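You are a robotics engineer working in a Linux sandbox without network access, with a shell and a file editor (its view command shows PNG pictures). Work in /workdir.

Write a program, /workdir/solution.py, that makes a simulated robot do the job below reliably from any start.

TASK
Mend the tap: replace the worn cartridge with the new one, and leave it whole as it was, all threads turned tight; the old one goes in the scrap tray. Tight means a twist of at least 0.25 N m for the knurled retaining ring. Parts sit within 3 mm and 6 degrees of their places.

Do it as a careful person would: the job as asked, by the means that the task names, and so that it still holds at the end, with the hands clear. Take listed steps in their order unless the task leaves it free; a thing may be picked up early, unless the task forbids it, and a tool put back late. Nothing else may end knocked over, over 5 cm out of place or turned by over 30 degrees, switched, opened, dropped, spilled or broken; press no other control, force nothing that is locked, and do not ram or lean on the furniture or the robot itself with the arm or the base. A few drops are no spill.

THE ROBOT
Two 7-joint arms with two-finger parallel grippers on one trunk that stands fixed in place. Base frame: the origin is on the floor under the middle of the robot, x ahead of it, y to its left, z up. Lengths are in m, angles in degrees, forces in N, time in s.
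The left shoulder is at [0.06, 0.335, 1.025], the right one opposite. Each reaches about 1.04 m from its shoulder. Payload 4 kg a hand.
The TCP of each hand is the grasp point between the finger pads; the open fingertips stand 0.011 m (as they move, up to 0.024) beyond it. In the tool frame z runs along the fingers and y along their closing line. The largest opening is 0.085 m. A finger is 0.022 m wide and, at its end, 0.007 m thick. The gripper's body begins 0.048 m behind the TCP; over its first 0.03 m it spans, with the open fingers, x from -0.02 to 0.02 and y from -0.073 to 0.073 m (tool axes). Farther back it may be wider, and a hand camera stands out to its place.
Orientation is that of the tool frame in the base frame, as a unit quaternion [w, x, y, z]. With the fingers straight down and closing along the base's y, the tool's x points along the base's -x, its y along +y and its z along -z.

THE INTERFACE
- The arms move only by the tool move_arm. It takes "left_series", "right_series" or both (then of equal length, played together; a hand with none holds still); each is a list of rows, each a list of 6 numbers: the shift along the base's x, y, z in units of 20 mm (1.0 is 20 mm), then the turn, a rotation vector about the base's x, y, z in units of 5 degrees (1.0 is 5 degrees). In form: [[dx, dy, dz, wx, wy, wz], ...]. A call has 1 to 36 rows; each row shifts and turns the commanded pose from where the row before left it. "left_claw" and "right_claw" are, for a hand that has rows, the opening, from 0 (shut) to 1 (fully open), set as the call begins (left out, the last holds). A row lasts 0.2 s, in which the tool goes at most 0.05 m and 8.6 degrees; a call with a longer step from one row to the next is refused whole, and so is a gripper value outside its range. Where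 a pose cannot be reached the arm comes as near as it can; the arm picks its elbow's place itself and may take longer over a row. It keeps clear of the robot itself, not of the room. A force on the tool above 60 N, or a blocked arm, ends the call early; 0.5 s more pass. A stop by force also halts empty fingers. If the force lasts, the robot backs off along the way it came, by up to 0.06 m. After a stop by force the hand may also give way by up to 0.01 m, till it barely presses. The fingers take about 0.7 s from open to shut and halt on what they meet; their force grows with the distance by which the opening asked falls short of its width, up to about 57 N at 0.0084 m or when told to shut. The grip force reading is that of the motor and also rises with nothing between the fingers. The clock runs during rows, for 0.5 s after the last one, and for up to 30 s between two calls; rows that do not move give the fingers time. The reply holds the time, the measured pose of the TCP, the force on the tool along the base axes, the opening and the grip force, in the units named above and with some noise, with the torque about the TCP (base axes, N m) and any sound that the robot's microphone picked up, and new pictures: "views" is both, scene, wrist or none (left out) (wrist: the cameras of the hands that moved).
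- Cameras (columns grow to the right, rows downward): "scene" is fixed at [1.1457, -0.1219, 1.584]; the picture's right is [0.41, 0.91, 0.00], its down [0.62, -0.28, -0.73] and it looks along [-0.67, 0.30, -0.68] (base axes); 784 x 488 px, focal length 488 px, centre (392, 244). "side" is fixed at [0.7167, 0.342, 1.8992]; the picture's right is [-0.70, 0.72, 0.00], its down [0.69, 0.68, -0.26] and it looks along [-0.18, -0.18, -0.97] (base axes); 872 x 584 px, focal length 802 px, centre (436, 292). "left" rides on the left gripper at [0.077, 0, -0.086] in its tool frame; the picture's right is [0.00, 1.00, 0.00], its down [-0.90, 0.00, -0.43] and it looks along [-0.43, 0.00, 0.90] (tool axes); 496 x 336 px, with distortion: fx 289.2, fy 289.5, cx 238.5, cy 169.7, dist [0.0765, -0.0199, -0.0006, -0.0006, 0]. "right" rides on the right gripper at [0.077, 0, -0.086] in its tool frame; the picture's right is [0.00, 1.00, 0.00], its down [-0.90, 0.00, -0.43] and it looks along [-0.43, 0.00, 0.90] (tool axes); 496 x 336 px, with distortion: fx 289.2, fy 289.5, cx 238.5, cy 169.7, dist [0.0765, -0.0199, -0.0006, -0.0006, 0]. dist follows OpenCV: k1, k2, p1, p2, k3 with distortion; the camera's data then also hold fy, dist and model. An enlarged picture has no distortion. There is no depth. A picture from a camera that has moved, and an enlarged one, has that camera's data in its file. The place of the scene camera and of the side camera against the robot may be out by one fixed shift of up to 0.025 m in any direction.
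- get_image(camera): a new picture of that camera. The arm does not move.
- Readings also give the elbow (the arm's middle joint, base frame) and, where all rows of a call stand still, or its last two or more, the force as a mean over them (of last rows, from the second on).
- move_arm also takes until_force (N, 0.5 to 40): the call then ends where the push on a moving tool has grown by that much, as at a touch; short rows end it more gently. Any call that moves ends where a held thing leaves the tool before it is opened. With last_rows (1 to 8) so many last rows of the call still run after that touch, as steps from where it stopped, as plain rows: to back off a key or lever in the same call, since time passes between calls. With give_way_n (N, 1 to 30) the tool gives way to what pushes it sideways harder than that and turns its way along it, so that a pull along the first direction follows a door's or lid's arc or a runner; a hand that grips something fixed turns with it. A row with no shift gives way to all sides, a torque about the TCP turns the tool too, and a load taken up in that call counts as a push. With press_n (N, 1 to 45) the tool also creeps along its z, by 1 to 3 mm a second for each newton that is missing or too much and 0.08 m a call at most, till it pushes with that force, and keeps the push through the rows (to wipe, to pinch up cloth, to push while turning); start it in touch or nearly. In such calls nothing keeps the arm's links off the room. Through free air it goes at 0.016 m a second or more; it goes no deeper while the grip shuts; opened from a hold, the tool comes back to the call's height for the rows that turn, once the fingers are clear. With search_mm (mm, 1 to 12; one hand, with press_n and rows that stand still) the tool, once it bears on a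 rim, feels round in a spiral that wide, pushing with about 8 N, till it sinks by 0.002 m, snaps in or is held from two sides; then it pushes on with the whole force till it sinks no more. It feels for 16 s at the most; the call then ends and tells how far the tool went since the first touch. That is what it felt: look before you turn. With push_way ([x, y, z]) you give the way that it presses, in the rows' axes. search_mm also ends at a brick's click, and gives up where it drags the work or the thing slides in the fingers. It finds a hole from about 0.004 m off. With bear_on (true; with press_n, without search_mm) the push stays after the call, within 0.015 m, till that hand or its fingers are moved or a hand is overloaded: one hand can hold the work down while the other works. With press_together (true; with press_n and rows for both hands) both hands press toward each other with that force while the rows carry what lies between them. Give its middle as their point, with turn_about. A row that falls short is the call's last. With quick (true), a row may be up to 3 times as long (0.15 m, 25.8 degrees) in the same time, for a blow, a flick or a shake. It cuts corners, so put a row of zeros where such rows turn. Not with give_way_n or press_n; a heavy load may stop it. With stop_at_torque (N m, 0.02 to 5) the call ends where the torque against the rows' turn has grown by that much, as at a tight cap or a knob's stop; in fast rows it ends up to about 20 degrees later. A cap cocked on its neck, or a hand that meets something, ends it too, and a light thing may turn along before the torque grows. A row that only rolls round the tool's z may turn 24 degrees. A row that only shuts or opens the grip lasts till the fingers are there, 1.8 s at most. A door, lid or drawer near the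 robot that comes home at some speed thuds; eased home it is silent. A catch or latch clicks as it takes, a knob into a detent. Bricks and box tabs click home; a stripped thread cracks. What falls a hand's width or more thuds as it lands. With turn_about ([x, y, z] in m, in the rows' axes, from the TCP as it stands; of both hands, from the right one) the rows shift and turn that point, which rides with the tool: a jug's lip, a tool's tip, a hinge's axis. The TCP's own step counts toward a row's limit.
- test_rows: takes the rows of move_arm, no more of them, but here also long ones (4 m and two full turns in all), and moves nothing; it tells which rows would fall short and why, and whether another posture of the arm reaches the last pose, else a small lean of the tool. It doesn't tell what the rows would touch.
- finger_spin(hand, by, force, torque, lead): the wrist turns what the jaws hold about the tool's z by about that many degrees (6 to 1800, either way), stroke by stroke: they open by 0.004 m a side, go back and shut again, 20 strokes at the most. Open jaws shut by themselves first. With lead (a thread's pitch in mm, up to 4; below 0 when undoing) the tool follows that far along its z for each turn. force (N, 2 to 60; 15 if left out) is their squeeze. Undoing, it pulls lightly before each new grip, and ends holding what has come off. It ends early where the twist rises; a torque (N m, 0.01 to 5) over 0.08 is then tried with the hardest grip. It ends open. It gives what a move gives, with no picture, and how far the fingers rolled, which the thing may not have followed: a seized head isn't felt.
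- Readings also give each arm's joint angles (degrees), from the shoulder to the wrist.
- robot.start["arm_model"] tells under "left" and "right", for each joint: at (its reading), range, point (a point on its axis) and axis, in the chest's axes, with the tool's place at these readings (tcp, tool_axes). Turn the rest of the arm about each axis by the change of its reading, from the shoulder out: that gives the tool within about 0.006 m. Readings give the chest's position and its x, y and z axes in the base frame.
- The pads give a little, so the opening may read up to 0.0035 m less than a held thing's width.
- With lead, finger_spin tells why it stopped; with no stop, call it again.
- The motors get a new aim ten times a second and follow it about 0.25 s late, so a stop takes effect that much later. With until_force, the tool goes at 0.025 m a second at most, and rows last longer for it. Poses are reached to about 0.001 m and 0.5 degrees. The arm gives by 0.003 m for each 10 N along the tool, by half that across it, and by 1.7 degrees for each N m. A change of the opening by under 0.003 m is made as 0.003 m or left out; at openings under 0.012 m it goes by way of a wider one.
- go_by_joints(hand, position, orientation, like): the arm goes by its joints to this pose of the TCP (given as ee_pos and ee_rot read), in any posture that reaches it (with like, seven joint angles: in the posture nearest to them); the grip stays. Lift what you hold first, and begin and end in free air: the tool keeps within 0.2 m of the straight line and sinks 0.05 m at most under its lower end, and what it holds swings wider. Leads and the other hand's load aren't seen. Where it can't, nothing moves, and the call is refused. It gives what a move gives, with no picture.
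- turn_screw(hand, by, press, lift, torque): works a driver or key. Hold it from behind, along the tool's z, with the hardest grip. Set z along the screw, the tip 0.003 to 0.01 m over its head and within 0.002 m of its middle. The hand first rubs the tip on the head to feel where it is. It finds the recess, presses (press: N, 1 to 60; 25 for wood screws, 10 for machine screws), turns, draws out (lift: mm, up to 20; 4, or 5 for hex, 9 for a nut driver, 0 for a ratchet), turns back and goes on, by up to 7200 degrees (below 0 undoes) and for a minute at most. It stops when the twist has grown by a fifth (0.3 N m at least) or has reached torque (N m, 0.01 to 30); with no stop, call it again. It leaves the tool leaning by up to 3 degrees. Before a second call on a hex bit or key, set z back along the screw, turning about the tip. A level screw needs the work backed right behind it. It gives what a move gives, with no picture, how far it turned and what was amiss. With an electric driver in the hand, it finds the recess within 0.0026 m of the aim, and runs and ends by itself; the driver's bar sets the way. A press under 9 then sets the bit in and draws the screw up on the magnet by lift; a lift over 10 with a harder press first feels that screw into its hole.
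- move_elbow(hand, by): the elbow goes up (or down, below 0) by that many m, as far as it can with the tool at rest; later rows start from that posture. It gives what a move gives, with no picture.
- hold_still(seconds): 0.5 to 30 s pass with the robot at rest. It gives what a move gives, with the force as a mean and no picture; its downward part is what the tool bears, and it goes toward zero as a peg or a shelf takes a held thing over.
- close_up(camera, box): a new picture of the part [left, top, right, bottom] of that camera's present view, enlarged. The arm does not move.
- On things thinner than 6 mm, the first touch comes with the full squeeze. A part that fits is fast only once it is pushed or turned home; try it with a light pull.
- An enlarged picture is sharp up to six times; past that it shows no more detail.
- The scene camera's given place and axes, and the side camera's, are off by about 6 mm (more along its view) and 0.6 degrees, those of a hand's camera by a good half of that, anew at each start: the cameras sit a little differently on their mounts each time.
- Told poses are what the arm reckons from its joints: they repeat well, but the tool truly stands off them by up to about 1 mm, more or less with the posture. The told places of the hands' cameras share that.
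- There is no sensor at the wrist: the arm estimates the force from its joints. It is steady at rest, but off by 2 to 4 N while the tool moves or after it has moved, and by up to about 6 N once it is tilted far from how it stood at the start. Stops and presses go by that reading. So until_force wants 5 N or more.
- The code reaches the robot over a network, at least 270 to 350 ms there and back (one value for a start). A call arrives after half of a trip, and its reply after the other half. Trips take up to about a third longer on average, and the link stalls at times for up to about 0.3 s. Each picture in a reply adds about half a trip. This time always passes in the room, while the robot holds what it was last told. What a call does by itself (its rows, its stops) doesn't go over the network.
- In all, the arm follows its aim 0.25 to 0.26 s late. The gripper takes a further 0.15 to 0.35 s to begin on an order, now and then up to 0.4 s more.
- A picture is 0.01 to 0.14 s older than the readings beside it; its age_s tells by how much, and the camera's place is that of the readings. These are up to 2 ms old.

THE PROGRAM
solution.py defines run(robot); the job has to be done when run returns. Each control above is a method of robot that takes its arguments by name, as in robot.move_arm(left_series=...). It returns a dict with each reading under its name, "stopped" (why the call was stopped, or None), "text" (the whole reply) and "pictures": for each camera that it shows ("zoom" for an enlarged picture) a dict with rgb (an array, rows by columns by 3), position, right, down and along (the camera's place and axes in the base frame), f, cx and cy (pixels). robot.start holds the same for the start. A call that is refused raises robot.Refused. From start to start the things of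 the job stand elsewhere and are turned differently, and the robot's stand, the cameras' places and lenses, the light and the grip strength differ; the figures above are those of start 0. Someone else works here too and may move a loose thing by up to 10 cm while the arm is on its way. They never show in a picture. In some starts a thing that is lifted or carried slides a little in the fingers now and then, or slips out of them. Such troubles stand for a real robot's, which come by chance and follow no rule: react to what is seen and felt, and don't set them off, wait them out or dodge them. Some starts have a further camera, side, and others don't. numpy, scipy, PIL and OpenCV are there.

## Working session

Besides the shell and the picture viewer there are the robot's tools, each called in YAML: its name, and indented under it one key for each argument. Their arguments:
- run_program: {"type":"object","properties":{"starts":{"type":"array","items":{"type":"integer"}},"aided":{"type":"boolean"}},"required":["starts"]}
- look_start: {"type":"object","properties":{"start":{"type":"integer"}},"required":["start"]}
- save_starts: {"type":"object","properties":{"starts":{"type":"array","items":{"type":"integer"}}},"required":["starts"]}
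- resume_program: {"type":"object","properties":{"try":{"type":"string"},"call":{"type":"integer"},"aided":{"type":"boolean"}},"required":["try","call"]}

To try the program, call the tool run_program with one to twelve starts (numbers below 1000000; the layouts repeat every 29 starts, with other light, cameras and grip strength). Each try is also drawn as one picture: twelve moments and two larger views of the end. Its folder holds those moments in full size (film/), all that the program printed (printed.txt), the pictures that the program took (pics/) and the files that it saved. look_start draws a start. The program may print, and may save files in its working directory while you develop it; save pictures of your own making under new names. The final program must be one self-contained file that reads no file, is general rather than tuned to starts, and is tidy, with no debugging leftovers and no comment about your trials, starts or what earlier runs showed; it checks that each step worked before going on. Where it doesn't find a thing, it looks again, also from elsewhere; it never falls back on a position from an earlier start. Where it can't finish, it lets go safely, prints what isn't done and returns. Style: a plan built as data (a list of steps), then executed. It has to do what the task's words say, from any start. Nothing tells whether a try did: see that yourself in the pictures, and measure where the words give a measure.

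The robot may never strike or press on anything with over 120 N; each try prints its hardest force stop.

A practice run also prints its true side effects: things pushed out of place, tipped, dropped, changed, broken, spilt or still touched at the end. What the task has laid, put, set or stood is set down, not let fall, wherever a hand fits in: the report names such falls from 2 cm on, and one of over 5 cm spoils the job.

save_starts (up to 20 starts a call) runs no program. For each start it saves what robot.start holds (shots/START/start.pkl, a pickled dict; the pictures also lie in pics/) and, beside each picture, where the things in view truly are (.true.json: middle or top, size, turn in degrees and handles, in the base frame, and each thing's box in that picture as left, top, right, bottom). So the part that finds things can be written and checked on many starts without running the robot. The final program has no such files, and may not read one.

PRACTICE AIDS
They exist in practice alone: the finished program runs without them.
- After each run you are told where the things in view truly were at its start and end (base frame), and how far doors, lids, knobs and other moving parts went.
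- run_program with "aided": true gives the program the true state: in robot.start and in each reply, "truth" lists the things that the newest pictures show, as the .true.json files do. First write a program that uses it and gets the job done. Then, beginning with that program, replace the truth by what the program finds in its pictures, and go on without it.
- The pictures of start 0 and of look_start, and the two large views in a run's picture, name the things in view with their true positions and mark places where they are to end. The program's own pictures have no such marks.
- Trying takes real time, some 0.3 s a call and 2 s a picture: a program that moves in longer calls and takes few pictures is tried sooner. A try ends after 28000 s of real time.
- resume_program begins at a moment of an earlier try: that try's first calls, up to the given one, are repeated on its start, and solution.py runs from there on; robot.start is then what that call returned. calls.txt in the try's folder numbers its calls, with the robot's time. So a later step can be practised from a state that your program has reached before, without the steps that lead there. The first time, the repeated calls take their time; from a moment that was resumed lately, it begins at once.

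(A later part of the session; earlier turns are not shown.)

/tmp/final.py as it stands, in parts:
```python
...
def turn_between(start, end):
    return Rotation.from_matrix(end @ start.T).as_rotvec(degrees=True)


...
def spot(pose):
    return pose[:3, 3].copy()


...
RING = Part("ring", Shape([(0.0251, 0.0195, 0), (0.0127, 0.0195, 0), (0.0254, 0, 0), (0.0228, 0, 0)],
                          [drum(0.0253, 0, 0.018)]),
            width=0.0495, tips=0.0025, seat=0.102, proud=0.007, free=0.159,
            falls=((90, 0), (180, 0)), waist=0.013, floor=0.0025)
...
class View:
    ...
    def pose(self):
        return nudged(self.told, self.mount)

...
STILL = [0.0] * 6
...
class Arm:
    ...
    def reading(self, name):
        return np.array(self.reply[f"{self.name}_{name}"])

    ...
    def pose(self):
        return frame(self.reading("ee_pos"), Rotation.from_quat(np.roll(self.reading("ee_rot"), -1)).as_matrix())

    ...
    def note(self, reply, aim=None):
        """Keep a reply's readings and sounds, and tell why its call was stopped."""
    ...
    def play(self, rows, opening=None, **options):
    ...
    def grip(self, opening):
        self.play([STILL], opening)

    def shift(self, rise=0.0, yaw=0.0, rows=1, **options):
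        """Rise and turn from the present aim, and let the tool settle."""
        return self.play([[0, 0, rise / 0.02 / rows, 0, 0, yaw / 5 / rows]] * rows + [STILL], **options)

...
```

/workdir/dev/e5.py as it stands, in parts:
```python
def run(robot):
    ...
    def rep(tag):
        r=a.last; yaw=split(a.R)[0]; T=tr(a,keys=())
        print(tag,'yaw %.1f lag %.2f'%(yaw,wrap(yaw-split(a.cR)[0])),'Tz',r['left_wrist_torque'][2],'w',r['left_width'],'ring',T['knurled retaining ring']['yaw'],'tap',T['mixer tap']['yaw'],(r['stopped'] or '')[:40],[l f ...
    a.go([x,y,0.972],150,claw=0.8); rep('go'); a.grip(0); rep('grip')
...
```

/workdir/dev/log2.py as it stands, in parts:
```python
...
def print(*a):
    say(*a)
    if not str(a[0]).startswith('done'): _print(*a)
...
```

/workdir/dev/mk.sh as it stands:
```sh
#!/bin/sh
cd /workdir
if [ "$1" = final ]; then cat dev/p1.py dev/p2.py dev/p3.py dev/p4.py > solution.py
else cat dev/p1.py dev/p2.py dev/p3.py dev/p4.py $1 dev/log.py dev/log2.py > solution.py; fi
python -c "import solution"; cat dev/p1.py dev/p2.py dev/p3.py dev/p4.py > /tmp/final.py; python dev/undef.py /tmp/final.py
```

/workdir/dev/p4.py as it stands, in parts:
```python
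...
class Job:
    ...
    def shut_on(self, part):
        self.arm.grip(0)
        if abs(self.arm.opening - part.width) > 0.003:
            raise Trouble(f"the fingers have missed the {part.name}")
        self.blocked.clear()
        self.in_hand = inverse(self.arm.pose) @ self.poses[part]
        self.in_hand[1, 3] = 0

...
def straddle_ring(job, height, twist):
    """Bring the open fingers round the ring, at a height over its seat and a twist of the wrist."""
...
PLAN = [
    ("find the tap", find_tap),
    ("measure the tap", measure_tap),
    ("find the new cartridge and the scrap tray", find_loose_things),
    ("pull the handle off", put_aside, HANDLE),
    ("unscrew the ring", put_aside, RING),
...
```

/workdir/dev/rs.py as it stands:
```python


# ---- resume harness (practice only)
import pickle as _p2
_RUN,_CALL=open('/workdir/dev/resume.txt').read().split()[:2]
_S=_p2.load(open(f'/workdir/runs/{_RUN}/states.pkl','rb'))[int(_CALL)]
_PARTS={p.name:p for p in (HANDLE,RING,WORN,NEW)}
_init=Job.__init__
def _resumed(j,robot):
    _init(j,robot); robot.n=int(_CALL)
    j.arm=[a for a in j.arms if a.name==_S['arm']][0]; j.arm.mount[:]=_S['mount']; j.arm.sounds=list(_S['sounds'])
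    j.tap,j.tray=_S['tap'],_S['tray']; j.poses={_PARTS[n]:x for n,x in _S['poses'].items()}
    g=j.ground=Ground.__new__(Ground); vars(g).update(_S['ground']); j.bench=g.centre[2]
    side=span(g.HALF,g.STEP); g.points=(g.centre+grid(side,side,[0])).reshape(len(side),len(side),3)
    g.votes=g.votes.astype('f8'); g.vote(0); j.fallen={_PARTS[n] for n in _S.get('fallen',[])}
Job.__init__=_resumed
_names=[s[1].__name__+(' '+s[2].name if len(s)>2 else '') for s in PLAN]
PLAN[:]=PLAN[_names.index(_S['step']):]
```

```bash
cd /workdir && cut -c1-210 runs/024_start12/trace.txt | grep -v close_up
```

```text
# STEP tighten after call 350
351 t756 move_arm series=[-0.9, 0.6, -0.1, 0.2, -0.0, 70.1] claw=0.771 -> [0.5829, 0.3281, 1.0649] y-110.6 l0.1 F[-0.6, 0.9, -0.1] Tz0.18 w0.0660 g0 j3 13 
352 t758 move_arm series=[-0.0, -0.0, -40.7, 0.0, -0.0, -0.0] -> [0.5824, 0.3281, 1.0234] y-110.7 l0.2 F[-0.6, 0.2, -0.6] Tz0.19 w0.0660 g0 j3 13 
353 t761 move_arm force=7 series=[0.0, 0.0, -50.0, 0.0, -0.0, 0.0] -> [0.5824, 0.3281, 0.9734] y-110.7 l0.1 F[-0.6, 0.1, -0.5] Tz0.17 w0.0660 g0 j3 12 
354 t763 move_arm series=[0.0, 0.0, 0.0, 0.0, 0.0, 0.0] claw=0.0 -> [0.5833, 0.3276, 0.9742] y-110.4 l0.3 F[2.0, -1.0, 0.7] Tz0.49 w0.0495 g48 j3 13 
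355 t764 move_arm series=[0.0, 0.0, 0.0, 0.0, 0.0, -1.0] -> [0.5833, 0.3275, 0.9742] y-110.5 l0.3 F[2.8, -1.7, -0.3] Tz0.64 w0.0495 g48 j3 13 
356 t766 move_arm series=[0.0, 0.0, 0.0, 0.0, 0.0, 0.0] claw=0.771 -> [0.5833, 0.3276, 0.974] y-110.4 l0.3 F[0.0, -0.2, 0.7] Tz0.15 w0.0657 g0 j3 13 
357 t767 move_arm series=[0.0, 0.0, -0.0, 0.0, -0.0, 1.0] claw=0.771 -> [0.583, 0.3286, 0.9731] y-110.8 l0.1 F[0.6, 0.4, 0.4] Tz0.11 w0.0657 g0 j3 12 
358 t770 move_arm series=[0.0, 0.0, 0.0, 0.0, 0.0, 0.0] claw=0.0 -> [0.5837, 0.3281, 0.9738] y-110.5 l0.4 F[4.2, -0.8, 3.4] Tz0.63 w0.0495 g47 j3 13 
359 t771 move_arm series=[0.0, 0.0, 0.0, 0.0, 0.0, -1.0] -> [0.5837, 0.328, 0.9738] y-110.8 l0.3 F[6.4, -1.3, 0.1] Tz0.63 w0.0495 g48 j3 12 
360 t773 move_arm series=[0.0, 0.0, 0.0, 0.0, 0.0, 0.0] claw=0.771 -> [0.5836, 0.328, 0.9736] y-110.8 l0.5 F[-1.1, 0.6, 0.1] Tz0.17 w0.0657 g0 j3 12 
361 t775 move_arm series=[0.0, 0.0, 0.0, 0.0, -0.0, 1.0] claw=0.771 -> [0.5826, 0.3284, 0.9731] y-110.7 l0.3 F[0.5, -0.5, -0.3] Tz0.21 w0.0657 g0 j3 13 
362 t777 move_arm series=[0.0, 0.0, 0.0, 0.0, 0.0, 0.0] claw=0.0 -> [0.5834, 0.328, 0.9742] y-110.5 l0.4 F[3.5, -2.2, 4.0] Tz0.52 w0.0495 g49 j3 13 
363 t778 move_arm series=[0.0, 0.0, 0.0, 0.0, 0.0, -1.0] -> [0.5834, 0.328, 0.974] y-110.6 l0.3 F[4.5, -2.6, 0.1] Tz0.55 w0.0495 g48 j3 13 
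364 t780 move_arm series=[0.0, 0.0, 0.0, 0.0, 0.0, 0.0] claw=0.771 -> [0.5833, 0.3279, 0.9737] y-110.6 l0.3 F[-1.0, 0.1, 0.0] Tz0.15 w0.0657 g0 j3 13 
365 t782 move_arm series=[0.0, 0.0, 0.0, 0.0, -0.0, 1.0] claw=0.771 -> [0.5829, 0.3286, 0.9738] y-110.6 l0.3 F[-1.0, -0.2, 0.3] Tz0.15 w0.0657 g0 j3 13 
366 t784 move_arm series=[0.0, 0.0, 0.0, 0.0, 0.0, 0.0] claw=0.0 -> [0.5835, 0.3279, 0.9745] y-110.5 l0.1 F[0.3, 0.3, 3.5] Tz0.39 w0.0492 g48 j3 13 
367 t785 move_arm series=[0.0, 0.0, 0.0, 0.0, 0.0, -1.0] -> [0.5834, 0.328, 0.9743] y-110.6 l0.4 F[5.0, -1.3, 0.1] Tz0.24 w0.0495 g48 j3 13 
368 t786 move_arm series=[0.0, 0.0, 0.0, 0.0, 0.0, -1.0] -> [0.5834, 0.328, 0.974] y-111.6 l0.4 F[5.1, -2.4, 0.7] Tz0.80 w0.0495 g48 j3 12 
369 t788 move_arm series=[0.0, 0.0, 0.0, 0.0, 0.0, -1.0] -> [0.5834, 0.3279, 0.9737] y-112.4 l0.2 F[5.7, -0.3, -1.1] Tz0.41 w0.0495 g49 j3 12 
370 t790 move_arm series=[0.0, 0.0, 0.0, 0.0, 0.0, 0.0] claw=0.771 -> [0.5833, 0.3278, 0.9735] y-112.4 l0.3 F[-0.3, 0.8, -0.6] Tz0.05 w0.0657 g0 j3 12 
371 t791 move_arm series=[0.0, 0.0, 0.0, 0.0, -0.0, 3.0] claw=0.771 -> [0.5831, 0.3286, 0.9743] y-110.6 l0.2 F[-0.5, -0.2, -1.5] Tz0.06 w0.0657 g0 j3 13 
372 t794 move_arm series=[0.0, 0.0, 0.0, 0.0, 0.0, 0.0] claw=0.0 -> [0.5834, 0.3283, 0.9741] y-110.7 l0.3 F[1.9, -0.3, 3.7] Tz0.21 w0.0492 g48 j3 13 
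373 t795 move_arm series=[0.0, 0.0, 0.0, 0.0, 0.0, -1.0] -> [0.5834, 0.3283, 0.9738] y-111.1 l0.5 F[0.7, 0.6, -0.3] Tz0.39 w0.0492 g48 j3 12 
374 t796 move_arm series=[0.0, 0.0, 0.0, 0.0, 0.0, -1.0] -> [0.5833, 0.3283, 0.9734] y-111.8 l0.3 F[3.2, 1.5, -0.2] Tz0.56 w0.0492 g48 j3 12 
375 t797 move_arm series=[0.0, 0.0, 0.0, 0.0, 0.0, -1.0] -> [0.5833, 0.3282, 0.9732] y-112.4 l0.4 F[2.6, 0.4, 1.7] Tz1.09 w0.0492 g48 j3 12 
376 t799 move_arm series=[0.0, 0.0, 0.0, 0.0, 0.0, -1.0] -> [0.5831, 0.3282, 0.973] y-113.5 l0.4 F[5.3, -1.7, -1.5] Tz0.96 w0.0495 g49 j3 12 
377 t800 move_arm series=[0.0, 0.0, 0.0, 0.0, 0.0, -1.0] -> [0.5831, 0.3281, 0.9731] y-114.5 l0.1 F[-0.5, -0.6, -1.3] Tz1.03 w0.0495 g48 j3 12 
378 t802 move_arm series=[0.0, 0.0, 0.0, 0.0, 0.0, -1.0] -> [0.5831, 0.3281, 0.9732] y-115.8 l0.2 F[-1.9, -0.4, 0.1] Tz0.45 w0.0495 g48 j3 11 
379 t803 move_arm series=[0.0, 0.0, 0.0, 0.0, 0.0, -1.0] -> [0.5831, 0.3281, 0.9733] y-116.2 l0.2 F[-1.1, -0.5, 0.1] Tz0.55 w0.0495 g48 j3 11 
380 t806 move_arm series=[0.0, 0.0, 0.0, 0.0, 0.0, 0.0] claw=0.771 -> [0.5828, 0.3285, 0.9735] y-118.0 l0.2 F[0.8, 0.3, 0.5] Tz0.14 w0.0657 g0 j3 11 
381 t808 move_arm series=[0.0, 0.0, 54.8, 0.0, 0.0, 0.0] -> [0.5826, 0.328, 1.0286] y-118.0 l0.2 F[-1.3, 1.0, -0.5] Tz0.06 w0.0657 g0 j3 11 
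382 t809 move_arm series=[0.0, 0.0, 36.0, 0.0, 0.0, 0.0] -> [0.5826, 0.3282, 1.0648] y-118.0 l0.2 F[-0.5, 1.0, -1.3] Tz0.08 w0.0657 g0 j3 12 
383 t812 move_arm series=[0.5, -0.2, 0.0, -0.0, -0.0, -63.0] claw=1.0 -> [0.5829, 0.3284, 1.0648] y179.1 l0.5 F[-0.1, 1.1, -2.2] Tz-0.01 w0.0852 g0 j3 -2 
384 get_image left [pic 1]
# tap True [0.5819, 0.3274, 0.9595] 134.7
# find ring [0.72] [0.5826, 0.3271, 0.9531] tilt 0.0 err [0.6, -0.9, 0.9] true tilt 0 over seat 1.6
# the ring holds a twist of 1.03 N m
# done: tighten the ring
# STEP set_on handle after call 385
386 t816 move_arm series=[-209.6, 210.9, 0.0, -0.0, -0.0, 33.8] claw=1.0 -> [0.3727, 0.5396, 1.0645] y-147.0 l0.2 F[0.4, -0.3, -1.3] Tz-0.01 w0.0852 g0 j3 12 
387 get_image left [pic 3]
# find handle [0.71] [0.3589, 0.5236, 0.8493] tilt 0.1 err [-0.3, 0.5, -0.7] true tilt 0 yaw err 0.2 
# choice handle twist 2 lean 0 crowd 0.000
389 t819 move_arm series=[-14.9, -14.7, 0.0, -0.0, -0.0, 1.1] claw=0.72 -> [0.3588, 0.5247, 1.0645] y-146.0 l0.1 F[-0.6, 0.5, -0.2] Tz0.03 w0.0612 g0 j3 12 
390 t821 move_arm series=[0.0, 0.0, -129.7, -0.0, -0.0, 0.0] -> [0.3585, 0.5246, 0.935] y-146.0 l0.1 F[0.4, 0.1, 1.1] Tz0.09 w0.0612 g0 j3 11 
391 get_image left [pic 5]
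# pin  handle [0.8] [0.3587, 0.5232, 0.8491] tilt 0.1 err [-0.5, 0.1, -0.9] true tilt 0 yaw err 0.2 
393 t824 move_arm series=[-0.2, -0.3, -20.2, -0.0, -0.0, 0.1] -> [0.3578, 0.5244, 0.9142] y-146.0 l0.2 F[-0.2, 0.1, 0.4] Tz0.10 w0.0612 g0 j3 11 
394 t827 move_arm force=7 series=[0.0, 0.0, -40.0, -0.0, -0.0, 0.0] -> [0.3581, 0.5244, 0.875] y-146.0 l0.1 F[-1.0, 0.5, 0.4] Tz0.15 w0.0612 g0 j3 11 
395 t829 move_arm series=[0.0, 0.0, 0.0, 0.0, 0.0, 0.0] claw=0.0 -> [0.3583, 0.5244, 0.8753] y-146.0 l0.0 F[-1.1, 0.7, 0.3] Tz0.15 w0.0393 g48 j3 11 
# route 1 [[0.359, 0.523, 0.143], [0.59, 0.485, 0.165], [0.582, 0.328, 0.165]] lean 0
396 t833 move_arm series=[0.0, 0.0, 144.1, 0.0, 0.0, 0.0] -> [0.3579, 0.5242, 1.0197] y-146.0 l0.0 F[-0.2, 0.4, -2.4] Tz-0.09 w0.0393 g48 j3 12 
397 t836 move_arm series=[231.5, -37.8, 22.0, 0.0, -0.0, 44.9] -> [0.5899, 0.4858, 1.0409] y-101.0 l0.3 F[-1.3, -0.1, -0.9] Tz-0.05 w0.0393 g48 j3 17 
398 t839 move_arm series=[-8.5, -157.8, -0.0, -0.0, -0.0, 44.6] -> [0.5807, 0.3285, 1.0411] y-56.5 l0.1 F[-0.9, 1.2, -0.9] Tz0.22 w0.0393 g49 j3 25 
399 t840 move_arm series=[-0.0, -0.0, -6.0, 0.0, -0.0, 0.0] -> [0.5811, 0.3286, 1.0352] y-56.5 l0.1 F[-0.8, 0.3, -1.3] Tz0.14 w0.0393 g48 j3 25 
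400 get_image left [pic 7]
# tap True [0.582, 0.3271, 0.9595] 134.8
# held handle q 0.79 [0.5808, 0.328, 1.0084] tilt 0.4 err [-0.0, -2.0, -1.7] true tilt 0 yaw err -1.5 vs expected [-0.1, -0.6, 0.7]
402 t843 move_arm series=[0.8, 0.0, 0.7, -0.0, 0.5, 0.3] -> [0.582, 0.3287, 1.0355] y-56.1 l0.6 F[-0.5, 0.1, -1.1] Tz0.04 w0.0393 g48 j3 25 
403 t848 move_arm force=7 series=[0.1, 0.1, -39.0, -0.0, -0.0, -0.0] -> [0.5823, 0.3273, 1.0007] y-56.2 l0.3 F[-0.4, -1.5, 1.8] Tz0.22 w0.0393 g48 j3 25 
404 t850 move_arm series=[0.0, 0.0, 0.0, 0.0, 0.0, 0.0] claw=0.72 -> [0.5823, 0.3273, 1.0007] y-56.2 l0.3 F[-1.1, -0.3, 1.3] Tz0.19 w0.0612 g0 j3 25 
405 t851 move_arm series=[0.2, -0.0, 40.0, 0.0, 0.0, 0.0] -> [0.5822, 0.3275, 1.0407] y-56.2 l0.3 F[-0.3, -0.3, -2.3] Tz-0.13 w0.0612 g0 j3 26 
406 t853 move_arm series=[0.0, 0.0, 23.8, 0.0, 0.0, 0.0] -> [0.5823, 0.3271, 1.0644] y-56.2 l0.3 F[-0.3, -0.2, -0.5] Tz0.01 w0.0612 g0 j3 26 
407 t857 move_arm series=[-15.1, 14.5, 0.0, -0.3, -0.2, -123.1] claw=1.0 -> [0.568, 0.342, 1.0647] y-179.2 l0.1 F[0.0, 0.5, -0.5] Tz-0.09 w0.0852 g0 j3 -1 
408 get_image left [pic 9]
# tap True [0.5823, 0.3274, 0.9595] 134.7
# find handle [0.79] [0.5816, 0.3274, 0.974] tilt 0.0 err [-0.4, -1.0, -1.0] true tilt 0 yaw err -0.1 over seat 0.6
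# done: set the handle on
# STEP press_home after call 409
410 t860 move_arm series=[-0.7, 0.0, 0.0, 0.0, -0.0, 0.0] claw=1.0 -> [0.568, 0.3419, 1.0648] y-179.2 l0.1 F[0.5, 0.3, -0.5] Tz-0.09 w0.0852 g0 j3 -1 
411 get_image left [pic 11]
# tap True [0.5824, 0.3275, 0.9595] 134.7
# find handle [0.81] [0.5817, 0.3274, 0.9741] tilt 0.0 err [-0.6, -1.2, -0.9] true tilt 0 yaw err 0.7 over seat 0.7
413 t863 move_arm series=[15.6, -14.5, 0.0, 0.0, -0.0, -1.6] claw=0.0 -> [0.5832, 0.3269, 1.0643] y179.0 l0.2 F[-0.8, -0.6, 0.3] Tz-0.08 w0.0000 g31 j3 -1 
414 t864 move_arm series=[0.0, 0.0, -20.7, 0.0, -0.0, 0.0] -> [0.5828, 0.3273, 1.044] y179.0 l0.2 F[-0.3, 0.6, 0.3] Tz0.04 w0.0000 g31 j3 -1 
415 t867 move_arm force=7 series=[0.0, 0.0, -16.0, 0.0, -0.0, -0.0] -> [0.583, 0.3271, 1.0335] y179.0 l0.2 F[-0.5, -0.1, 1.0] Tz0.23 w0.0000 g39 j3 -1 
416 t868 move_arm series=[0.0, 0.0, -1.5, 0.0, 0.0, 0.0] -> [0.5831, 0.3271, 1.0335] y179.0 l0.1 F[-0.7, -0.2, 3.8] Tz0.23 w0.0000 g39 j3 -1 
417 t869 move_arm series=[0.0, 0.0, -1.5, 0.0, 0.0, 0.0] -> [0.5831, 0.327, 1.0334] y179.0 l0.2 F[-1.0, -0.2, 5.0] Tz0.22 w0.0000 g39 j3 -1 
418 t870 move_arm series=[0.0, 0.0, -1.5, 0.0, 0.0, 0.0] -> [0.5831, 0.327, 1.0334] y179.0 l0.2 F[-1.7, -0.2, 8.2] Tz0.23 w0.0000 g39 j3 -1 
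419 t872 move_arm series=[0.0, 0.0, -1.5, 0.0, 0.0, 0.0] -> [0.5831, 0.327, 1.0334] y179.0 l0.3 F[-1.8, 0.0, 9.5] Tz0.22 w0.0000 g38 j3 -1 
420 t873 move_arm series=[0.0, 0.0, -1.5, 0.0, 0.0, 0.0] -> [0.583, 0.327, 1.0334] y179.0 l0.3 F[-2.6, 0.2, 11.0] Tz0.22 w0.0000 g39 j3 -1 
421 t874 move_arm series=[0.0, 0.0, -1.5, 0.0, 0.0, 0.0] -> [0.583, 0.327, 1.0333] y179.0 l0.4 F[-3.2, 0.0, 13.9] Tz0.23 w0.0000 g38 j3 -1 
422 t876 move_arm series=[0.0, 0.0, -1.5, 0.0, 0.0, 0.0] -> [0.583, 0.327, 1.0333] y179.0 l0.4 F[-3.3, 0.0, 15.6] Tz0.22 w0.0000 g39 j3 -1 
423 t877 move_arm series=[0.0, 0.0, -1.5, 0.0, 0.0, 0.0] -> [0.583, 0.3269, 1.0333] y179.0 l0.5 F[-4.0, 0.1, 18.5] Tz0.23 w0.0000 g38 j3 -1 
424 t878 move_arm series=[0.0, 0.0, -1.5, 0.0, 0.0, 0.0] -> [0.583, 0.3269, 1.0332] y179.0 l0.5 F[-4.6, 0.2, 19.9] Tz0.23 w0.0000 g39 j3 -1 
425 t880 move_arm series=[0.0, 0.0, -1.5, 0.0, 0.0, 0.0] -> [0.5829, 0.3269, 1.0332] y179.0 l0.5 F[-5.2, 0.3, 22.7] Tz0.22 w0.0000 g39 j3 -1 
426 t881 move_arm series=[0.0, 0.0, -1.5, 0.0, 0.0, 0.0] -> [0.5829, 0.3269, 1.0332] y179.0 l0.5 F[-5.5, 0.4, 24.3] Tz0.22 w0.0000 g39 j3 -1 
427 t882 move_arm series=[0.0, 0.0, -1.5, 0.0, 0.0, 0.0] -> [0.5829, 0.3269, 1.0331] y179.0 l0.6 F[-6.0, 0.3, 27.5] Tz0.22 w0.0000 g40 j3 -1 
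428 t883 move_arm series=[0.0, 0.0, -1.5, 0.0, 0.0, 0.0] -> [0.5828, 0.3269, 1.033] y179.0 l0.6 F[-6.5, 0.3, 28.6] Tz0.22 w0.0000 g39 j3 -1 
429 t885 move_arm series=[0.0, 0.0, -1.5, 0.0, 0.0, 0.0] -> [0.5831, 0.327, 1.0322] y179.0 l0.7 F[-6.1, 0.2, 30.3] Tz0.18 w0.0000 g39 j3 -1 ['heard: snap']
430 t889 move_arm series=[-0.7, 0.3, 31.3, 0.1, -0.1, 0.2] -> [0.5835, 0.327, 1.0445] y179.0 l0.3 F[-0.3, 0.0, -1.6] Tz-0.15 w0.0000 g32 j3 -1 
431 t890 move_arm series=[0.0, 0.0, 20.7, 0.0, 0.0, 0.0] -> [0.5837, 0.3271, 1.0652] y179.0 l0.3 F[-0.4, 0.2, -1.5] Tz-0.07 w0.0000 g31 j3 -1 
432 t892 move_arm series=[-15.7, 14.3, -0.0, 0.0, -0.0, 1.6] claw=1.0 -> [0.5674, 0.3419, 1.0651] y-179.2 l0.4 F[-0.7, -1.0, -0.1] Tz0.15 w0.0744 g0 j3 -1 
433 get_image left [pic 13]
# tap True [0.582, 0.3274, 0.9595] 134.7
# find handle [0.8] [0.5816, 0.327, 0.9729] tilt 0.0 err [-0.2, -1.1, -1.1] true tilt 0 yaw err -1.3 over seat -0.5
# done: press the handle home
# STEP stand_clear after call 434
435 t895 move_arm series=[15.6, -14.1, 115.0, 0.0, -0.0, -1.6] claw=1.0 -> [0.5828, 0.3274, 1.1801] y179.2 l0.2 F[-0.6, 0.3, -1.2] Tz-0.03 w0.0852 g0 j3 -0 
436 t900 go_by_joi  -> [0.2999, 0.5001, 1.2397] y-54.9 l19.9 F[-0.4, -0.1, 0.0] Tz-0.13 w0.0852 g0 j3 5 
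# done: take the hands clear
```

```bash
cd /workdir && tail -3 runs/024_start12/calls.txt | cut -c1-400; grep -l -i "torque" runs/*/printed.txt runs/*/trace.txt 2>/dev/null; grep -n -i -E "torque|tq|crack" runs/01[0-4]*/printed.txt runs/00*/printed.txt | cut -c1-260 | tail -70
```

```text
434 892.6 s close_up
435 894.7 s move_arm
436 899.6 s go_by_joints
runs/003_start8/printed.txt
runs/006_start8/printed.txt
runs/009_start8/printed.txt
runs/012_start8/printed.txt
runs/016_start0/printed.txt
runs/016_start7/printed.txt
runs/016_start9/printed.txt
runs/020_start2/trace.txt
runs/022_start0/trace.txt
runs/023_start12/trace.txt
runs/023_start7/trace.txt
runs/012_start8/printed.txt:3:tq 0.4 yaw 148.5 lag 0.00 Tz -0.17 w 0.0504 ring 68.0 tap -90.0 stopped in row 3 (left hand): the torque []
runs/012_start8/printed.txt:5:tq 0.6 yaw 137.8 lag 0.00 Tz 0.32 w 0.0493 ring 63.0 tap -90.0 stopped in row 8 (left hand): the torque []
runs/012_start8/printed.txt:7:tq 0.9 yaw 132.7 lag 0.00 Tz -0.07 w 0.0497 ring 59.0 tap -90.0 stopped in row 11 (left hand): the torqu []
runs/012_start8/printed.txt:9:tq 1.3 yaw 111.1 lag 1.10 Tz 0.51 w 0.0504 ring 58.0 tap -90.0  []
runs/003_start8/printed.txt:64:left_wrist_torque: [0.18, -0.25, 0.01]
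runs/003_start8/printed.txt:72:right_wrist_torque: [-0.01, 0.08, -0.02]
runs/006_start8/printed.txt:1:['stopped', 'text', 'clock', 'left_ee_pos', 'left_ee_rot', 'left_ft_force', 'left_wrist_torque', 'left_width', 'left_grip_force', 'left_joint angles', 'left_elbow', 'right_ee_pos', 'right_ee_rot', 'right_ft_force', 'right_wrist_to
runs/009_start8/printed.txt:62:    >> ['fingers rolled: 190.0', 'strokes: 4', 'stopped: the twist at the wrist rose to the torque asked for']
```

```bash
cd /workdir && cut -c1-220 runs/012_start8/printed.txt | head -30; echo; cut -c1-220 runs/013_start8/printed.txt | head -60; echo;  cut -c1-220 runs/014_start8/printed.txt | head -30; for r in 020_start2 022_start0; do grep -A16 "STEP tighten" runs/$r/trace.txt | cut -c1-170; done
```

```text
go yaw 150.0 lag -0.02 Tz -0.03 w 0.0688 ring 67.0 tap -90.0  []
grip yaw 149.9 lag -0.13 Tz -0.04 w 0.0504 ring 67.0 tap -90.0  []
tq 0.4 yaw 148.5 lag 0.00 Tz -0.17 w 0.0504 ring 68.0 tap -90.0 stopped in row 3 (left hand): the torque []
  open yaw 148.9 lag 0.36 Tz -0.01 w 0.0684 ring 68.0 tap -90.0  []
tq 0.6 yaw 137.8 lag 0.00 Tz 0.32 w 0.0493 ring 63.0 tap -90.0 stopped in row 8 (left hand): the torque []
  open yaw 138.2 lag 0.36 Tz 0.03 w 0.0688 ring 63.0 tap -90.0  []
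tq 0.9 yaw 132.7 lag 0.00 Tz -0.07 w 0.0497 ring 59.0 tap -90.0 stopped in row 11 (left hand): the torqu []
  open yaw 133.1 lag 0.36 Tz -0.03 w 0.0677 ring 59.0 tap -90.0  []
tq 1.3 yaw 111.1 lag 1.10 Tz 0.51 w 0.0504 ring 58.0 tap -90.0  []
  open yaw 110.1 lag 0.11 Tz 0.11 w 0.0688 ring 58.0 tap -90.0  []
flat yaw 133.1 lag 0.08 Tz 0.07 w 0.068 ring 58.0 tap -90.0  []
grip yaw 133.2 lag 0.23 Tz 0.46 w 0.0493 ring 58.0 tap -90.0  []
0 yaw 133.3 lag -0.67 Tz 0.05 w 0.0493 ring 58.0 tap -90.0  []
1 yaw 134.3 lag -0.69 Tz -0.73 w 0.0493 ring 59.0 tap -90.0  []
2 yaw 135.5 lag -0.52 Tz 0.04 w 0.0497 ring 60.0 tap -90.0  []
3 yaw 136.5 lag -0.54 Tz -0.08 w 0.0497 ring 61.0 tap -90.0  []
4 yaw 137.5 lag -0.45 Tz -0.53 w 0.0497 ring 62.0 tap -90.0  []
5 yaw 138.6 lag -0.37 Tz 0.06 w 0.0497 ring 63.0 tap -90.0  []
6 yaw 139.7 lag -0.35 Tz -0.49 w 0.0497 ring 64.0 tap -90.0  []
7 yaw 140.7 lag -0.26 Tz -0.16 w 0.0493 ring 65.0 tap -90.0  []
8 yaw 141.7 lag -0.28 Tz -0.14 w 0.0493 ring 66.0 tap -90.0  []
9 yaw 142.9 lag -0.09 Tz -0.34 w 0.0493 ring 68.0 tap -90.0  []
10 yaw 144.0 lag -0.00 Tz 0.02 w 0.0493 ring 69.0 tap -90.0  []
11 yaw 145.2 lag 0.20 Tz -0.29 w 0.0493 ring 70.0 tap -90.0  []

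go t 394.5 p [0.5451, 0.2205, 1.0605] yaw 89.7 l [-0.1 -0.1] F [0.4, 0.0, -2.1] T [-0.06, -0.18, -0.09] w 0.0637 g 0.1 J [  1  28 -20  70   9  84  71]
go t 396.3 p [0.6202, 0.0809, 1.06] yaw 90.3 l [0.1 0.1] F [-0.2, -0.3, 0.3] T [0.1, -0.32, -0.04] w 0.0637 g 0.0 J [ 19  47 -17  33  13 101  61]
go t 398.3 p [0.6209, 0.081, 0.8754] yaw 90.2 l [-0.  0.] F [-1.3, -0.8, -0.3] T [0.07, -0.33, -0.04] w 0.0637 g 0.0 J [ 16  51 -17  61  14  70  58]
grip t 400.8 p [0.6207, 0.0808, 0.8758] yaw 90.2 l [-0.  0.] F [-1.3, -0.4, -0.8] T [0.01, -0.32, -0.04] w 0.04 g 32.3 J [ 16  51 -17  61  14  70  58]
go t 402.8 p [0.62, 0.0808, 1.0595] yaw 90.2 l [-0.   0.2] F [0.0, -1.8, -1.6] T [0.27, -0.25, 0.0] w 0.04 g 32.4 J [ 19  47 -17  34  13 100  61]
go t 404.6 p [0.5447, 0.2232, 1.0602] yaw 90.1 l [-0.2 -0. ] F [0.2, -1.6, -0.6] T [0.36, -0.24, 0.16] w 0.04 g 32.5 J [  1  27 -20  70   9  84  71]
go t 405.6 p [0.5452, 0.2222, 1.0319] yaw 90.2 l [ 0.  -0.2] F [-0.6, -0.1, -0.3] T [0.03, -0.27, 0.16] w 0.04 g 32.9 J [  1  28 -19  74   9  80  70]
by t 408.8 p [0.5451, 0.2232, 1.0159] yaw 90.2 l [-0.  0.] F [-1.3, -0.5, 0.1] T [0.16, -0.35, 0.12] w 0.04 g 32.2 J [  1  28 -19  76   9  77  70]
    >> ["stopped in row 12 (left hand): the force on the tool changed by as much as was asked; the commanded pose now lies on the row's line, as far along as the tool got"]
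   TRUE  mixer handle [0.545, 0.244, 1.007] -91.0 0 [0.99, 1.024]
by t 411.2 p [0.5449, 0.2229, 1.0559] yaw 90.2 l [-0.  0.] F [-0.4, -0.2, -1.1] T [0.09, -0.2, 0.02] w 0.04 g 33.2 J [  1  28 -20  70   9  84  70]
go t 412.3 p [0.5446, 0.2222, 1.0597] yaw 89.6 l [0. 0.] F [-0.7, 0.4, -2.1] T [-0.02, -0.24, -0.08] w 0.04 g 33.0 J [  1  27 -20  70   9  84  71]
go t 413.3 p [0.5448, 0.2217, 1.0326] yaw 89.6 l [-0.  -0.2] F [-0.8, -1.6, -0.3] T [0.29, -0.27, 0.0] w 0.04 g 32.5 J [  1  28 -20  74   9  80  70]
by t 417.7 p [0.5454, 0.2198, 1.001] yaw 89.5 l [-0.2 -0.1] F [0.3, -2.4, 1.4] T [0.03, -0.3, 0.15] w 0.04 g 32.3 J [  1  29 -20  78  10  74  70]
    >> ["stopped in row 18 (left hand): the force on the tool changed by as much as was asked; the commanded pose now lies on the row's line, as far along as the tool got"]
   TRUE  mixer handle [0.546, 0.241, 0.992] -91.0 0 [0.975, 1.01]
by t 420.1 p [0.5453, 0.2223, 1.0411] yaw 89.6 l [-0.2 -0.1] F [0.2, -1.6, -0.8] T [0.03, -0.13, -0.08] w 0.04 g 33.0 J [  1  28 -20  73   9  81  71]
go t 421.1 p [0.5441, 0.2228, 1.0598] yaw 90.2 l [0.2 0.1] F [-0.1, -0.6, -1.2] T [0.11, -0.2, -0.03] w 0.04 g 32.6 J [  1  27 -20  70   9  84  70]
fix t 422.1 p [0.5458, 0.2215, 1.0603] yaw 90.2 l [0.3 0.2] F [-0.9, 0.7, 0.4] T [-0.09, -0.39, -0.04] w 0.04 g 33.0 J [  1  28 -20  69   9  85  70]
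go t 423.3 p [0.5458, 0.2218, 1.0322] yaw 90.2 l [-0.1 -0.1] F [-1.1, -2.1, -0.7] T [0.33, -0.35, -0.01] w 0.04 g 32.5 J [  1  28 -20  74   9  80  70]
by t 427.8 p [0.5456, 0.2199, 1.0013] yaw 90.0 l [-0.2  0. ] F [-0.6, -4.7, 1.8] T [0.2, -0.39, 0.23] w 0.04 g 32.5 J [  1  29 -19  78  10  75  70]
    >> ["stopped in row 18 (left hand): the force on the tool changed by as much as was asked; the commanded pose now lies on the row's line, as far along as the tool got"]
   TRUE  mixer handle [0.546, 0.241, 0.992] -91.0 0 [0.975, 1.009]
press10 t 430.8 p [0.5456, 0.2199, 1.0012] yaw 90.0 l [-0.2 -0.2] F [-2.6, -4.1, 9.8] T [0.23, -0.34, 0.23] w 0.04 g 32.8 J [  1  29 -19  78  10  74  70]
   TRUE  mixer handle [0.546, 0.241, 0.992] -91.0 0 [0.975, 1.009]
   TRUE  mixer tap scrap None -99.0 None None
   TRUE  mixer tap [0.53, 0.271, 0.912] -90.0 0 [0.85, 0.974]
press20 t 434.0 p [0.5456, 0.2199, 1.0011] yaw 90.1 l [-0.2 -0.4] F [-5.0, -3.0, 19.5] T [0.21, -0.28, 0.23] w 0.04 g 32.8 J [  1  29 -19  78  10  74  70]
   TRUE  mixer handle [0.546, 0.241, 0.992] -91.0 0 [0.975, 1.009]
   TRUE  mixer tap scrap None -99.0 None None
   TRUE  mixer tap [0.53, 0.271, 0.912] -90.0 0 [0.85, 0.974]
press30 t 437.0 p [0.5457, 0.2201, 0.994] yaw 90.2 l [-0.2 -0.3] F [-5.1, -0.1, 26.4] T [-0.08, 0.1, 0.26] w 0.04 g 32.6 J [  1  29 -19  79  10  73  69]
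   TRUE  mixer handle [0.546, 0.241, 0.992] -91.0 0 [0.975, 1.009]
   TRUE  mixer tap scrap None -99.0 None None
   TRUE  mixer tap [0.53, 0.271, 0.912] -90.0 0 [0.85, 0.974]
press45 t 440.1 p [0.5458, 0.2201, 0.9939] yaw 90.1 l [-0.1 -0.2] F [-7.9, 1.3, 44.3] T [-0.01, 0.54, 0.26] w 0.04 g 32.1 J [  1  30 -19  79  10  73  69]
   TRUE  mixer handle [0.546, 0.241, 0.992] -91.0 0 [0.975, 1.009]
   TRUE  mixer tap scrap None -99.0 None None
   TRUE  mixer tap [0.53, 0.271, 0.912] -90.0 0 [0.85, 0.974]
grip t 443.7 p [0.5457, 0.2202, 0.994] yaw 90.2 l [-0.2 -0. ] F [0.0, -1.1, -0.3] T [0.12, -0.18, 0.13] w 0.0641 g 0.0 J [  1  30 -19  79  10  73  69]
go t 445.1 p [0.5447, 0.2214, 1.0535] yaw 90.2 l [0.2 0.2] F [-1.0, 0.0, -2.3] T [-0.06, -0.31, -0.08] w 0.0641 g 0.0 J [  1  28 -20  70   9  84  70]
fix t 446.1 p [0.5451, 0.2199, 1.0793] yaw 89.6 l [-0.2 -0.1] F [-1.5, 0.3, -0.1] T [-0.13, -0.47, -0.08] w 0.0641 g 0.0 J [  1  27 -20  66   9  88  71]
   TRUE  knurled retaining ring [0.545, 0.22, 0.962] 67.0 0 [0.952, 0.972]
   TRUE  mixer handle [0.546, 0.241, 0.992] -91.0 0 [0.975, 1.009]
   TRUE  worn cartridge [0.577, -0.049, 0.89] -90.0 0 [0.854, 0.925]

grip [0.6203 0.0811 0.8766] [-2.0, 0.6, 0.0] 0.04 []
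by [0.5454 0.2196 1.0025] [0.0, -1.0, 1.8] 0.0396 []
   TRUE  mixer handle [0.549, 0.241, 0.992] -99.0 1 [0.975, 1.01]
grip [0.5454 0.2196 1.0024] [-0.1, -1.1, 0.9] 0.0637 []
grip [0.5452 0.2201 1.001 ] [1.5, -1.1, -1.1] 0.0396 []
pull [0.5453 0.2201 1.0017] [3.7, -1.5, -4.0] 0.0396 []
pull [0.5453 0.2199 1.0029] [4.2, -3.7, -4.9] 0.0396 []
pull [0.5452 0.22   1.0052] [2.9, -3.1, -2.8] 0.0396 []
pull [0.5453 0.2201 1.0071] [3.5, -3.1, -3.4] 0.0396 []
pull [0.5453 0.22   1.0092] [3.5, -2.0, -2.4] 0.0396 []
   TRUE  mixer handle [0.549, 0.24, 1.001] -99.0 0 [0.983, 1.018]
by [0.5452 0.22   1.001 ] [0.4, -0.6, 1.1] 0.0396 []
press18 [0.5452 0.2199 1.0008] [-1.5, 0.7, 18.1] 0.0396 []
   TRUE  mixer handle [0.549, 0.24, 0.992] -99.0 0 [0.975, 1.009]
grip [0.5451 0.22   1.0009] [-0.7, -0.7, 0.2] 0.0637 []
grip [0.5454 0.2195 1.0007] [0.2, -1.6, 0.3] 0.0392 []
pull [0.5455 0.2195 1.0025] [0.3, -0.6, -0.9] 0.0392 []
pull [0.5454 0.2196 1.0048] [-0.6, -0.3, -2.7] 0.0392 []
pull [0.5454 0.2197 1.007 ] [-0.1, -0.7, -2.4] 0.0392 []
pull [0.5456 0.2197 1.0092] [-1.4, 0.7, -1.0] 0.0392 []
pull [0.5453 0.22   1.011 ] [-2.8, -1.4, -2.0] 0.0392 []
   TRUE  mixer handle [0.549, 0.24, 1.002] -99.0 0 [0.985, 1.019]
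by [0.5454 0.2199 1.0008] [-0.5, -1.2, 1.0] 0.0392 []
grip [0.5454 0.2199 1.0009] [-0.6, -1.1, 1.0] 0.0637 []
grip [0.5452 0.2202 1.0502] [-0.9, -1.1, -0.2] 0.0 []
by [0.545  0.2198 1.0329] [-0.3, -0.8, -0.1] 0.0 []
top15 [0.5451 0.2198 1.0327] [-3.5, 0.8, 15.3] 0.0 []
   TRUE  mixer handle [0.549, 0.24, 0.992] -99.0 0 [0.975, 1.009]
top30 [0.5444 0.2198 1.0317] [-4.6, 2.4, 29.5] 0.0 ['heard: snap']
   TRUE  mixer handle [0.549, 0.241, 0.991] -99.0 0 [0.974, 1.008]
# STEP tighten
284 t645 move_arm series=[0.6, 0.3, 0.0, -0.0, -0.0, 70.0] claw=0.771 -> [0.5417, -0.0892, 1.0664] y-82.9 l0.2 F[-0.8, 0.8, 0.3] w0.0652 g0 j3 -30 
285 t647 move_arm series=[-0.1, -0.1, -90.7, -0.0, -0.0, -0.0] claw=0.771 -> [0.5418, -0.0898, 0.9752] y-83.0 l0.0 F[-0.9, 0.5, 0.5] w0.0652 g0 j3 -31 
286 t649 move_arm series=[0.0, 0.0, 0.0, 0.0, 0.0, 0.0] claw=0.0 -> [0.5411, -0.0896, 0.9759] y-82.9 l0.2 F[-5.9, -3.0, 2.4] w0.0492 g44 j3 -31 
287 t650 move_arm series=[0.0, 0.0, 0.0, 0.0, 0.0, -3.0] -> [0.5411, -0.0897, 0.9757] y-84.7 l0.3 F[-3.3, -0.6, 0.1] w0.0492 g44 j3 -30 
288 t652 move_arm series=[0.0, 0.0, 0.0, 0.0, 0.0, -3.0] -> [0.5411, -0.0897, 0.9754] y-87.7 l0.5 F[-5.5, -2.1, 3.9] w0.0492 g44 j3 -30 
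289 t653 move_arm series=[0.0, 0.0, 0.0, 0.0, 0.0, -3.0] -> [0.541, -0.0896, 0.975] y-90.4 l0.5 F[-6.7, -1.4, -0.8] w0.0496 g44 j3 -29 
290 t655 move_arm series=[0.0, 0.0, 0.0, 0.0, 0.0, 0.0] claw=0.771 -> [0.5418, -0.0893, 0.9763] y-91.8 l0.1 F[-0.2, 1.2, 0.4] w0.0656 g0 j3 -28 
# tighten [[-0.02, 0.33, 49.2], [1.19, 0.54, 49.2], [1.2, 0.86, 49.2], [1.52, 0.76, 49.6]] 4 spring 1.38 0.0
291 t657 move_arm series=[0.0, 0.0, 55.0, -0.0, 0.0, -0.0] -> [0.5415, -0.0893, 1.0312] y-91.8 l0.1 F[0.0, 0.1, -0.7] w0.0656 g0 j3 -29 
292 t658 move_arm series=[0.0, 0.0, 35.7, -0.0, 0.0, -0.0] -> [0.5412, -0.0896, 1.0666] y-91.8 l0.1 F[-1.2, 0.0, 1.0] w0.0656 g0 j3 -29 
293 t661 move_arm series=[-0.2, -0.2, 0.0, -0.0, -0.0, -61.0] claw=1.0 -> [0.542, -0.0897, 1.0667] y-153.0 l0.1 F[-1.8, 1.4, 0.7] w0.0852 g0 j3 -15 
294 get_image right [pic 74]
# tap True [0.5417, -0.089, 0.9612] 44.6
# find ring [0.58, 0.47, 0.4, 0.27] [0.5415, -0.0896, 0.9532] tilt 0.0 err [0.5, -1.6, 1.2] true tilt 0
295 close_up right [pic 75]
# pin ring [0.56] [0.5417, -0.0892, 0.9532] tilt 0.0 err [0.7, -1.2, 1.2] true tilt 0 over seat -0.1 off axis 0.2
# STEP tighten after call 204
205 t587 move_arm series=[-0.5, 0.0, 0.0, 0.0, 0.0, 70.0] claw=0.771 -> [0.5833, 0.3279, 1.0651] y-110.4 l0.0 F[0.1, -1.4, -0.3] w0.0653 g0 j3 17 
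206 t588 move_arm series=[0.0, 0.0, -40.7, -0.0, 0.0, 0.0] -> [0.5833, 0.3276, 1.0238] y-110.5 l0.1 F[-0.3, 0.3, 0.7] w0.0653 g0 j3 17 
207 t592 move_arm force=7 series=[0.0, 0.0, -50.0, -0.0, 0.0, -0.0] -> [0.5836, 0.3277, 0.9743] y-110.5 l0.1 F[1.1, 0.3, 0.2] w0.0653 g0 j3 16 
208 t594 move_arm series=[0.0, 0.0, 0.0, 0.0, 0.0, 0.0] claw=0.0 -> [0.5834, 0.3278, 0.9748] y-110.1 l0.2 F[0.6, 0.8, 0.5] w0.0499 g56 j3 16 
209 t595 move_arm series=[0.0, 0.0, 0.0, 0.0, 0.0, -1.0] -> [0.5834, 0.3278, 0.9747] y-110.6 l0.0 F[2.9, 0.0, 0.1] w0.0496 g55 j3 16 
210 t597 move_arm series=[0.0, 0.0, 0.0, 0.0, 0.0, 0.0] claw=0.771 -> [0.5834, 0.3278, 0.9748] y-111.8 l0.0 F[1.2, 0.6, -0.7] w0.0661 g0 j3 16 
211 t599 move_arm series=[0.0, 0.0, 55.0, 0.0, 0.0, 0.0] -> [0.5834, 0.3279, 1.0295] y-111.8 l0.0 F[-0.1, 0.5, -2.4] w0.0661 g0 j3 16 
212 t600 move_arm series=[0.0, 0.0, 35.7, 0.0, 0.0, 0.0] -> [0.5832, 0.3275, 1.0657] y-111.8 l0.0 F[0.0, 0.4, -2.1] w0.0661 g0 j3 16 
213 t603 move_arm series=[0.5, -0.0, 0.0, 0.0, 0.0, -69.0] claw=1.0 -> [0.5843, 0.3278, 1.0652] y179.7 l0.4 F[1.0, 0.1, -0.5] w0.0853 g0 j3 2 
214 get_image left [pic 29]
# tap True [0.5838, 0.3277, 0.9597] 134.8
# find ring [0.66] [0.5841, 0.3277, 0.9526] tilt 0.0 err [0.1, -1.3, 0.4] true tilt 0 over seat 0.9
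215 close_up left [pic 30]
# pin  ring [0.72] [0.5842, 0.3276, 0.9532] tilt 0.0 err [0.2, -1.4, 1.0] true tilt 0 over seat 1.5
# the ring holds a twist of 0.67 N m
# done: tighten the ring
```

```bash
cd /workdir && cat dev/rs.py > dev/x2.py && cat >> dev/x2.py <<'EOF'
def probe(job):
    arm=job.arm
    def rep(t):
        out=[]
        for k in range(3):
            arm.play([STILL]*5); out.append(float(arm.reading('wrist_torque')[2]))
        for k in range(2):
            arm.note(job.robot.hold_still(seconds=1.5),arm.aim); out.append(float(arm.reading('wrist_torque')[2]))
        print(t,out,'lag %.2f'%turn_between(arm.aim[:3,:3],arm.pose[:3,:3])[2],np.round((spot(arm.pose)-spot(arm.aim))*1000,1),arm.opening)
    for tw in (70,60):
        straddle_ring(job,0,tw); rep('open')
        if tw==70: print(arm.reply['text'])
        job.shut_on(RING); rep('shut')
        for k in range(5):
            arm.shift(yaw=-0.6); rep('turn')
        arm.grip(RING.width+0.016); rep('open')
PLAN[:]=[('probe',probe)]
EOF
sh dev/mk.sh dev/x2.py | tail -1
```

```text
long lines []
```

resume_program:
  try: "023_start12"
  call: 350
  aided: true

```text
start 12: the program ran to its end; ended at 952 s after 98 calls; force stops 0; side effects: none; picture: runs/025_start12/film.png
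truly, at the start (base frame, m): new cartridge middle [0.683, 0.076, 0.885], turned -4.0 degrees; knurled retaining ring middle [0.583, 0.329, 0.962], turned -45.0 degrees; mixer handle middle [0.569, 0.344, 0.991], turned -45.0 degrees; mixer tap scrap top [0.803, 0.17, 0.854], turned -68.0 degrees; mixer tap middle [0.537, 0.354, 0.912], turned -45.0 degrees; water hammer damper middle [0.237, 0.598, 0.896], turned -45.0 degrees; spotlight with spliced lead middle [0.588, 0.545, 0.88], turned -41.0 degrees; damper holder middle [0.237, 0.598, 0.858], turned -45.0 degrees; stop end middle [0.286, 0.682, 0.866], turned -45.0 degrees; flat pencil middle [0.714, 0.391, 0.853], turned -37.0 degrees
truly, at the end (base frame, m): new cartridge middle [0.581, 0.328, 0.963], turned 37.0 degrees; knurled retaining ring middle [0.582, 0.328, 0.962], turned -130.0 degrees; mixer handle middle [0.374, 0.538, 0.867], turned -135.0 degrees; worn cartridge middle [0.806, 0.172, 0.89], turned -81.0 degrees; mixer tap scrap top [0.803, 0.17, 0.854], turned -68.0 degrees; mixer tap middle [0.536, 0.354, 0.912], turned -45.0 degrees; flat pencil middle [0.714, 0.391, 0.853], turned -37.0 degrees; 13 amp plug fuse middle [0.792, 0.453, 0.853], turned -25.0 degrees; handles drawer middle [0.627, 0.433, 0.723], slid to 0.0 (shut 0.0, open 0.359); spotlight with spliced lead middle [0.593, 0.551, 0.88], turned -41.0 degrees; scrap tray middle [0.803, 0.17, 0.864], turned -68.0 degrees; abrasives drawer middle [0.627, 0.433, 0.61], slid to 0.0 (shut 0.0, open 0.359); sandpaper pack middle [0.494, 0.382, 0.604], turned -44.0 degrees; appliance tester switch middle [0.917, 0.549, 0.902], turned to -0.0 degrees (shut 0.0, open 24.0); vice jaw middle [0.984, 0.247, 0.931], slid to 0.03 (shut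 0.0, open 0.06); appliance test button middle [0.958, 0.513, 0.905], slid to -0.0 (shut 0.0, open 0.004)
truly, parts that move: handles drawer slides from 0 (shut) to 359 (open) mm: 0 at the start, 0 to 0 on the way, 0 at the end; vice jaw slides from 0 (shut) to 60 (open) mm: 30 at the start, 30 to 30 on the way, 30 at the end; appliance tester switch turns from 0 (shut) to 24 (open) degrees: -0 at the start, -0 to -0 on the way, -0 at the end; appliance test button slides from 0 (shut) to 4 (open) mm: -0 at the start, -0 to -0 on the way, -0 at the end; abrasives drawer slides from 0 (shut) to 359 (open) mm: 0 at the start, 0 to 0 on the way, 0 at the end
open [0.18, 0.18, 0.18, 0.17, 0.18] lag -0.10 [-0.3  0.9  0.2] 0.066
clock: 771.3
left_ee_pos: [0.5825, 0.3285, 0.9739]
left_ee_rot: [0.0, 0.824, 0.567, 0.001]
left_ft_force: [0.1, 0.8, 0.9]
left_mean force: [0.07, 0.71, 0.86]
left_wrist_torque: [-0.14, -0.02, 0.18]
left_width: 0.066
left_grip_force: 0.0
left_joint angles: [7.3, 32.1, 12.5, 76.4, -6.9, 72.1, -63.7]
left_elbow: [0.284, 0.3069, 1.3799]
right_ee_pos: [0.3001, -0.4999, 1.2402]
right_ee_rot: [0.155, -0.457, 0.872, 0.079]
right_ft_force: [0.1, -2.1, -0.6]
right_mean force: [0.04, -2.17, -0.62]
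right_wrist_torque: [0.3, -0.17, 0.07]
right_width: 0.0852
right_grip_force: 0.0
right_joint angles: [-44.0, 1.1, 11.8, 73.2, -20.5, 111.8, -75.6]
right_elbow: [0.0629, -0.34, 1.4448]
chest position: [-0.0001, 0.0, 1.0248]
chest axes: [[1.0, 0.0, 0.0], [0.0, 1.0, 0.0], [0.0, 0.0, 1.0]]
shut [0.39, 0.78, 0.23, 0.67, 0.33] lag 0.47 [0.4 0.2 0.1] 0.0495
turn [0.84, 0.21, 0.4, 0.4, 0.83] lag 0.34 [ 0.3  0.2 -0.8] 0.0495
turn [0.34, 0.29, 0.46, 0.65, 0.38] lag 0.28 [ 0.7  0.6 -1. ] 0.0492
turn [0.32, 0.58, 0.24, 0.25, 0.14] lag 0.62 [ 0.   0.3 -0.3] 0.0492
turn [0.11, 0.39, 0.38, 0.46, 0.42] lag 0.40 [0.1 0.2 0.7] 0.0492
turn [0.21, 0.55, 0.1, 0.3, -0.08] lag 0.42 [-0.1  0.3  1.1] 0.0492
open [-0.01, -0.01, -0.01, -0.01, 0.0] lag 0.26 [0.  0.5 0.5] 0.0657
open [0.08, 0.08, 0.08, 0.08, 0.08] lag -0.08 [-0.3  0.5  0.4] 0.0657
shut [0.19, -0.1, 0.46, 0.58, 0.34] lag 0.43 [-0.1  0.3  0.3] 0.0504
turn [0.63, -0.03, 0.24, 0.59, -0.06] lag 0.52 [-0.1  0.2 -0.1] 0.0504
turn [0.6, 0.28, 0.59, 0.05, -0.05] lag 0.60 [0.  0.3 0.8] 0.0504
turn [0.51, 0.55, 0.07, 0.42, 0.47] lag 0.79 [0.3 0.4 1.2] 0.0504
turn [0.32, 0.37, 0.06, -0.07, -0.11] lag 0.62 [0.3 0.4 0.8] 0.0504
turn [0.12, 0.37, 0.37, 0.18, 0.31] lag 0.81 [0.2 0.5 1.3] 0.0504
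open [0.03, 0.03, 0.04, 0.03, 0.04] lag 0.30 [-0.2  1.1  0.4] 0.0657
```

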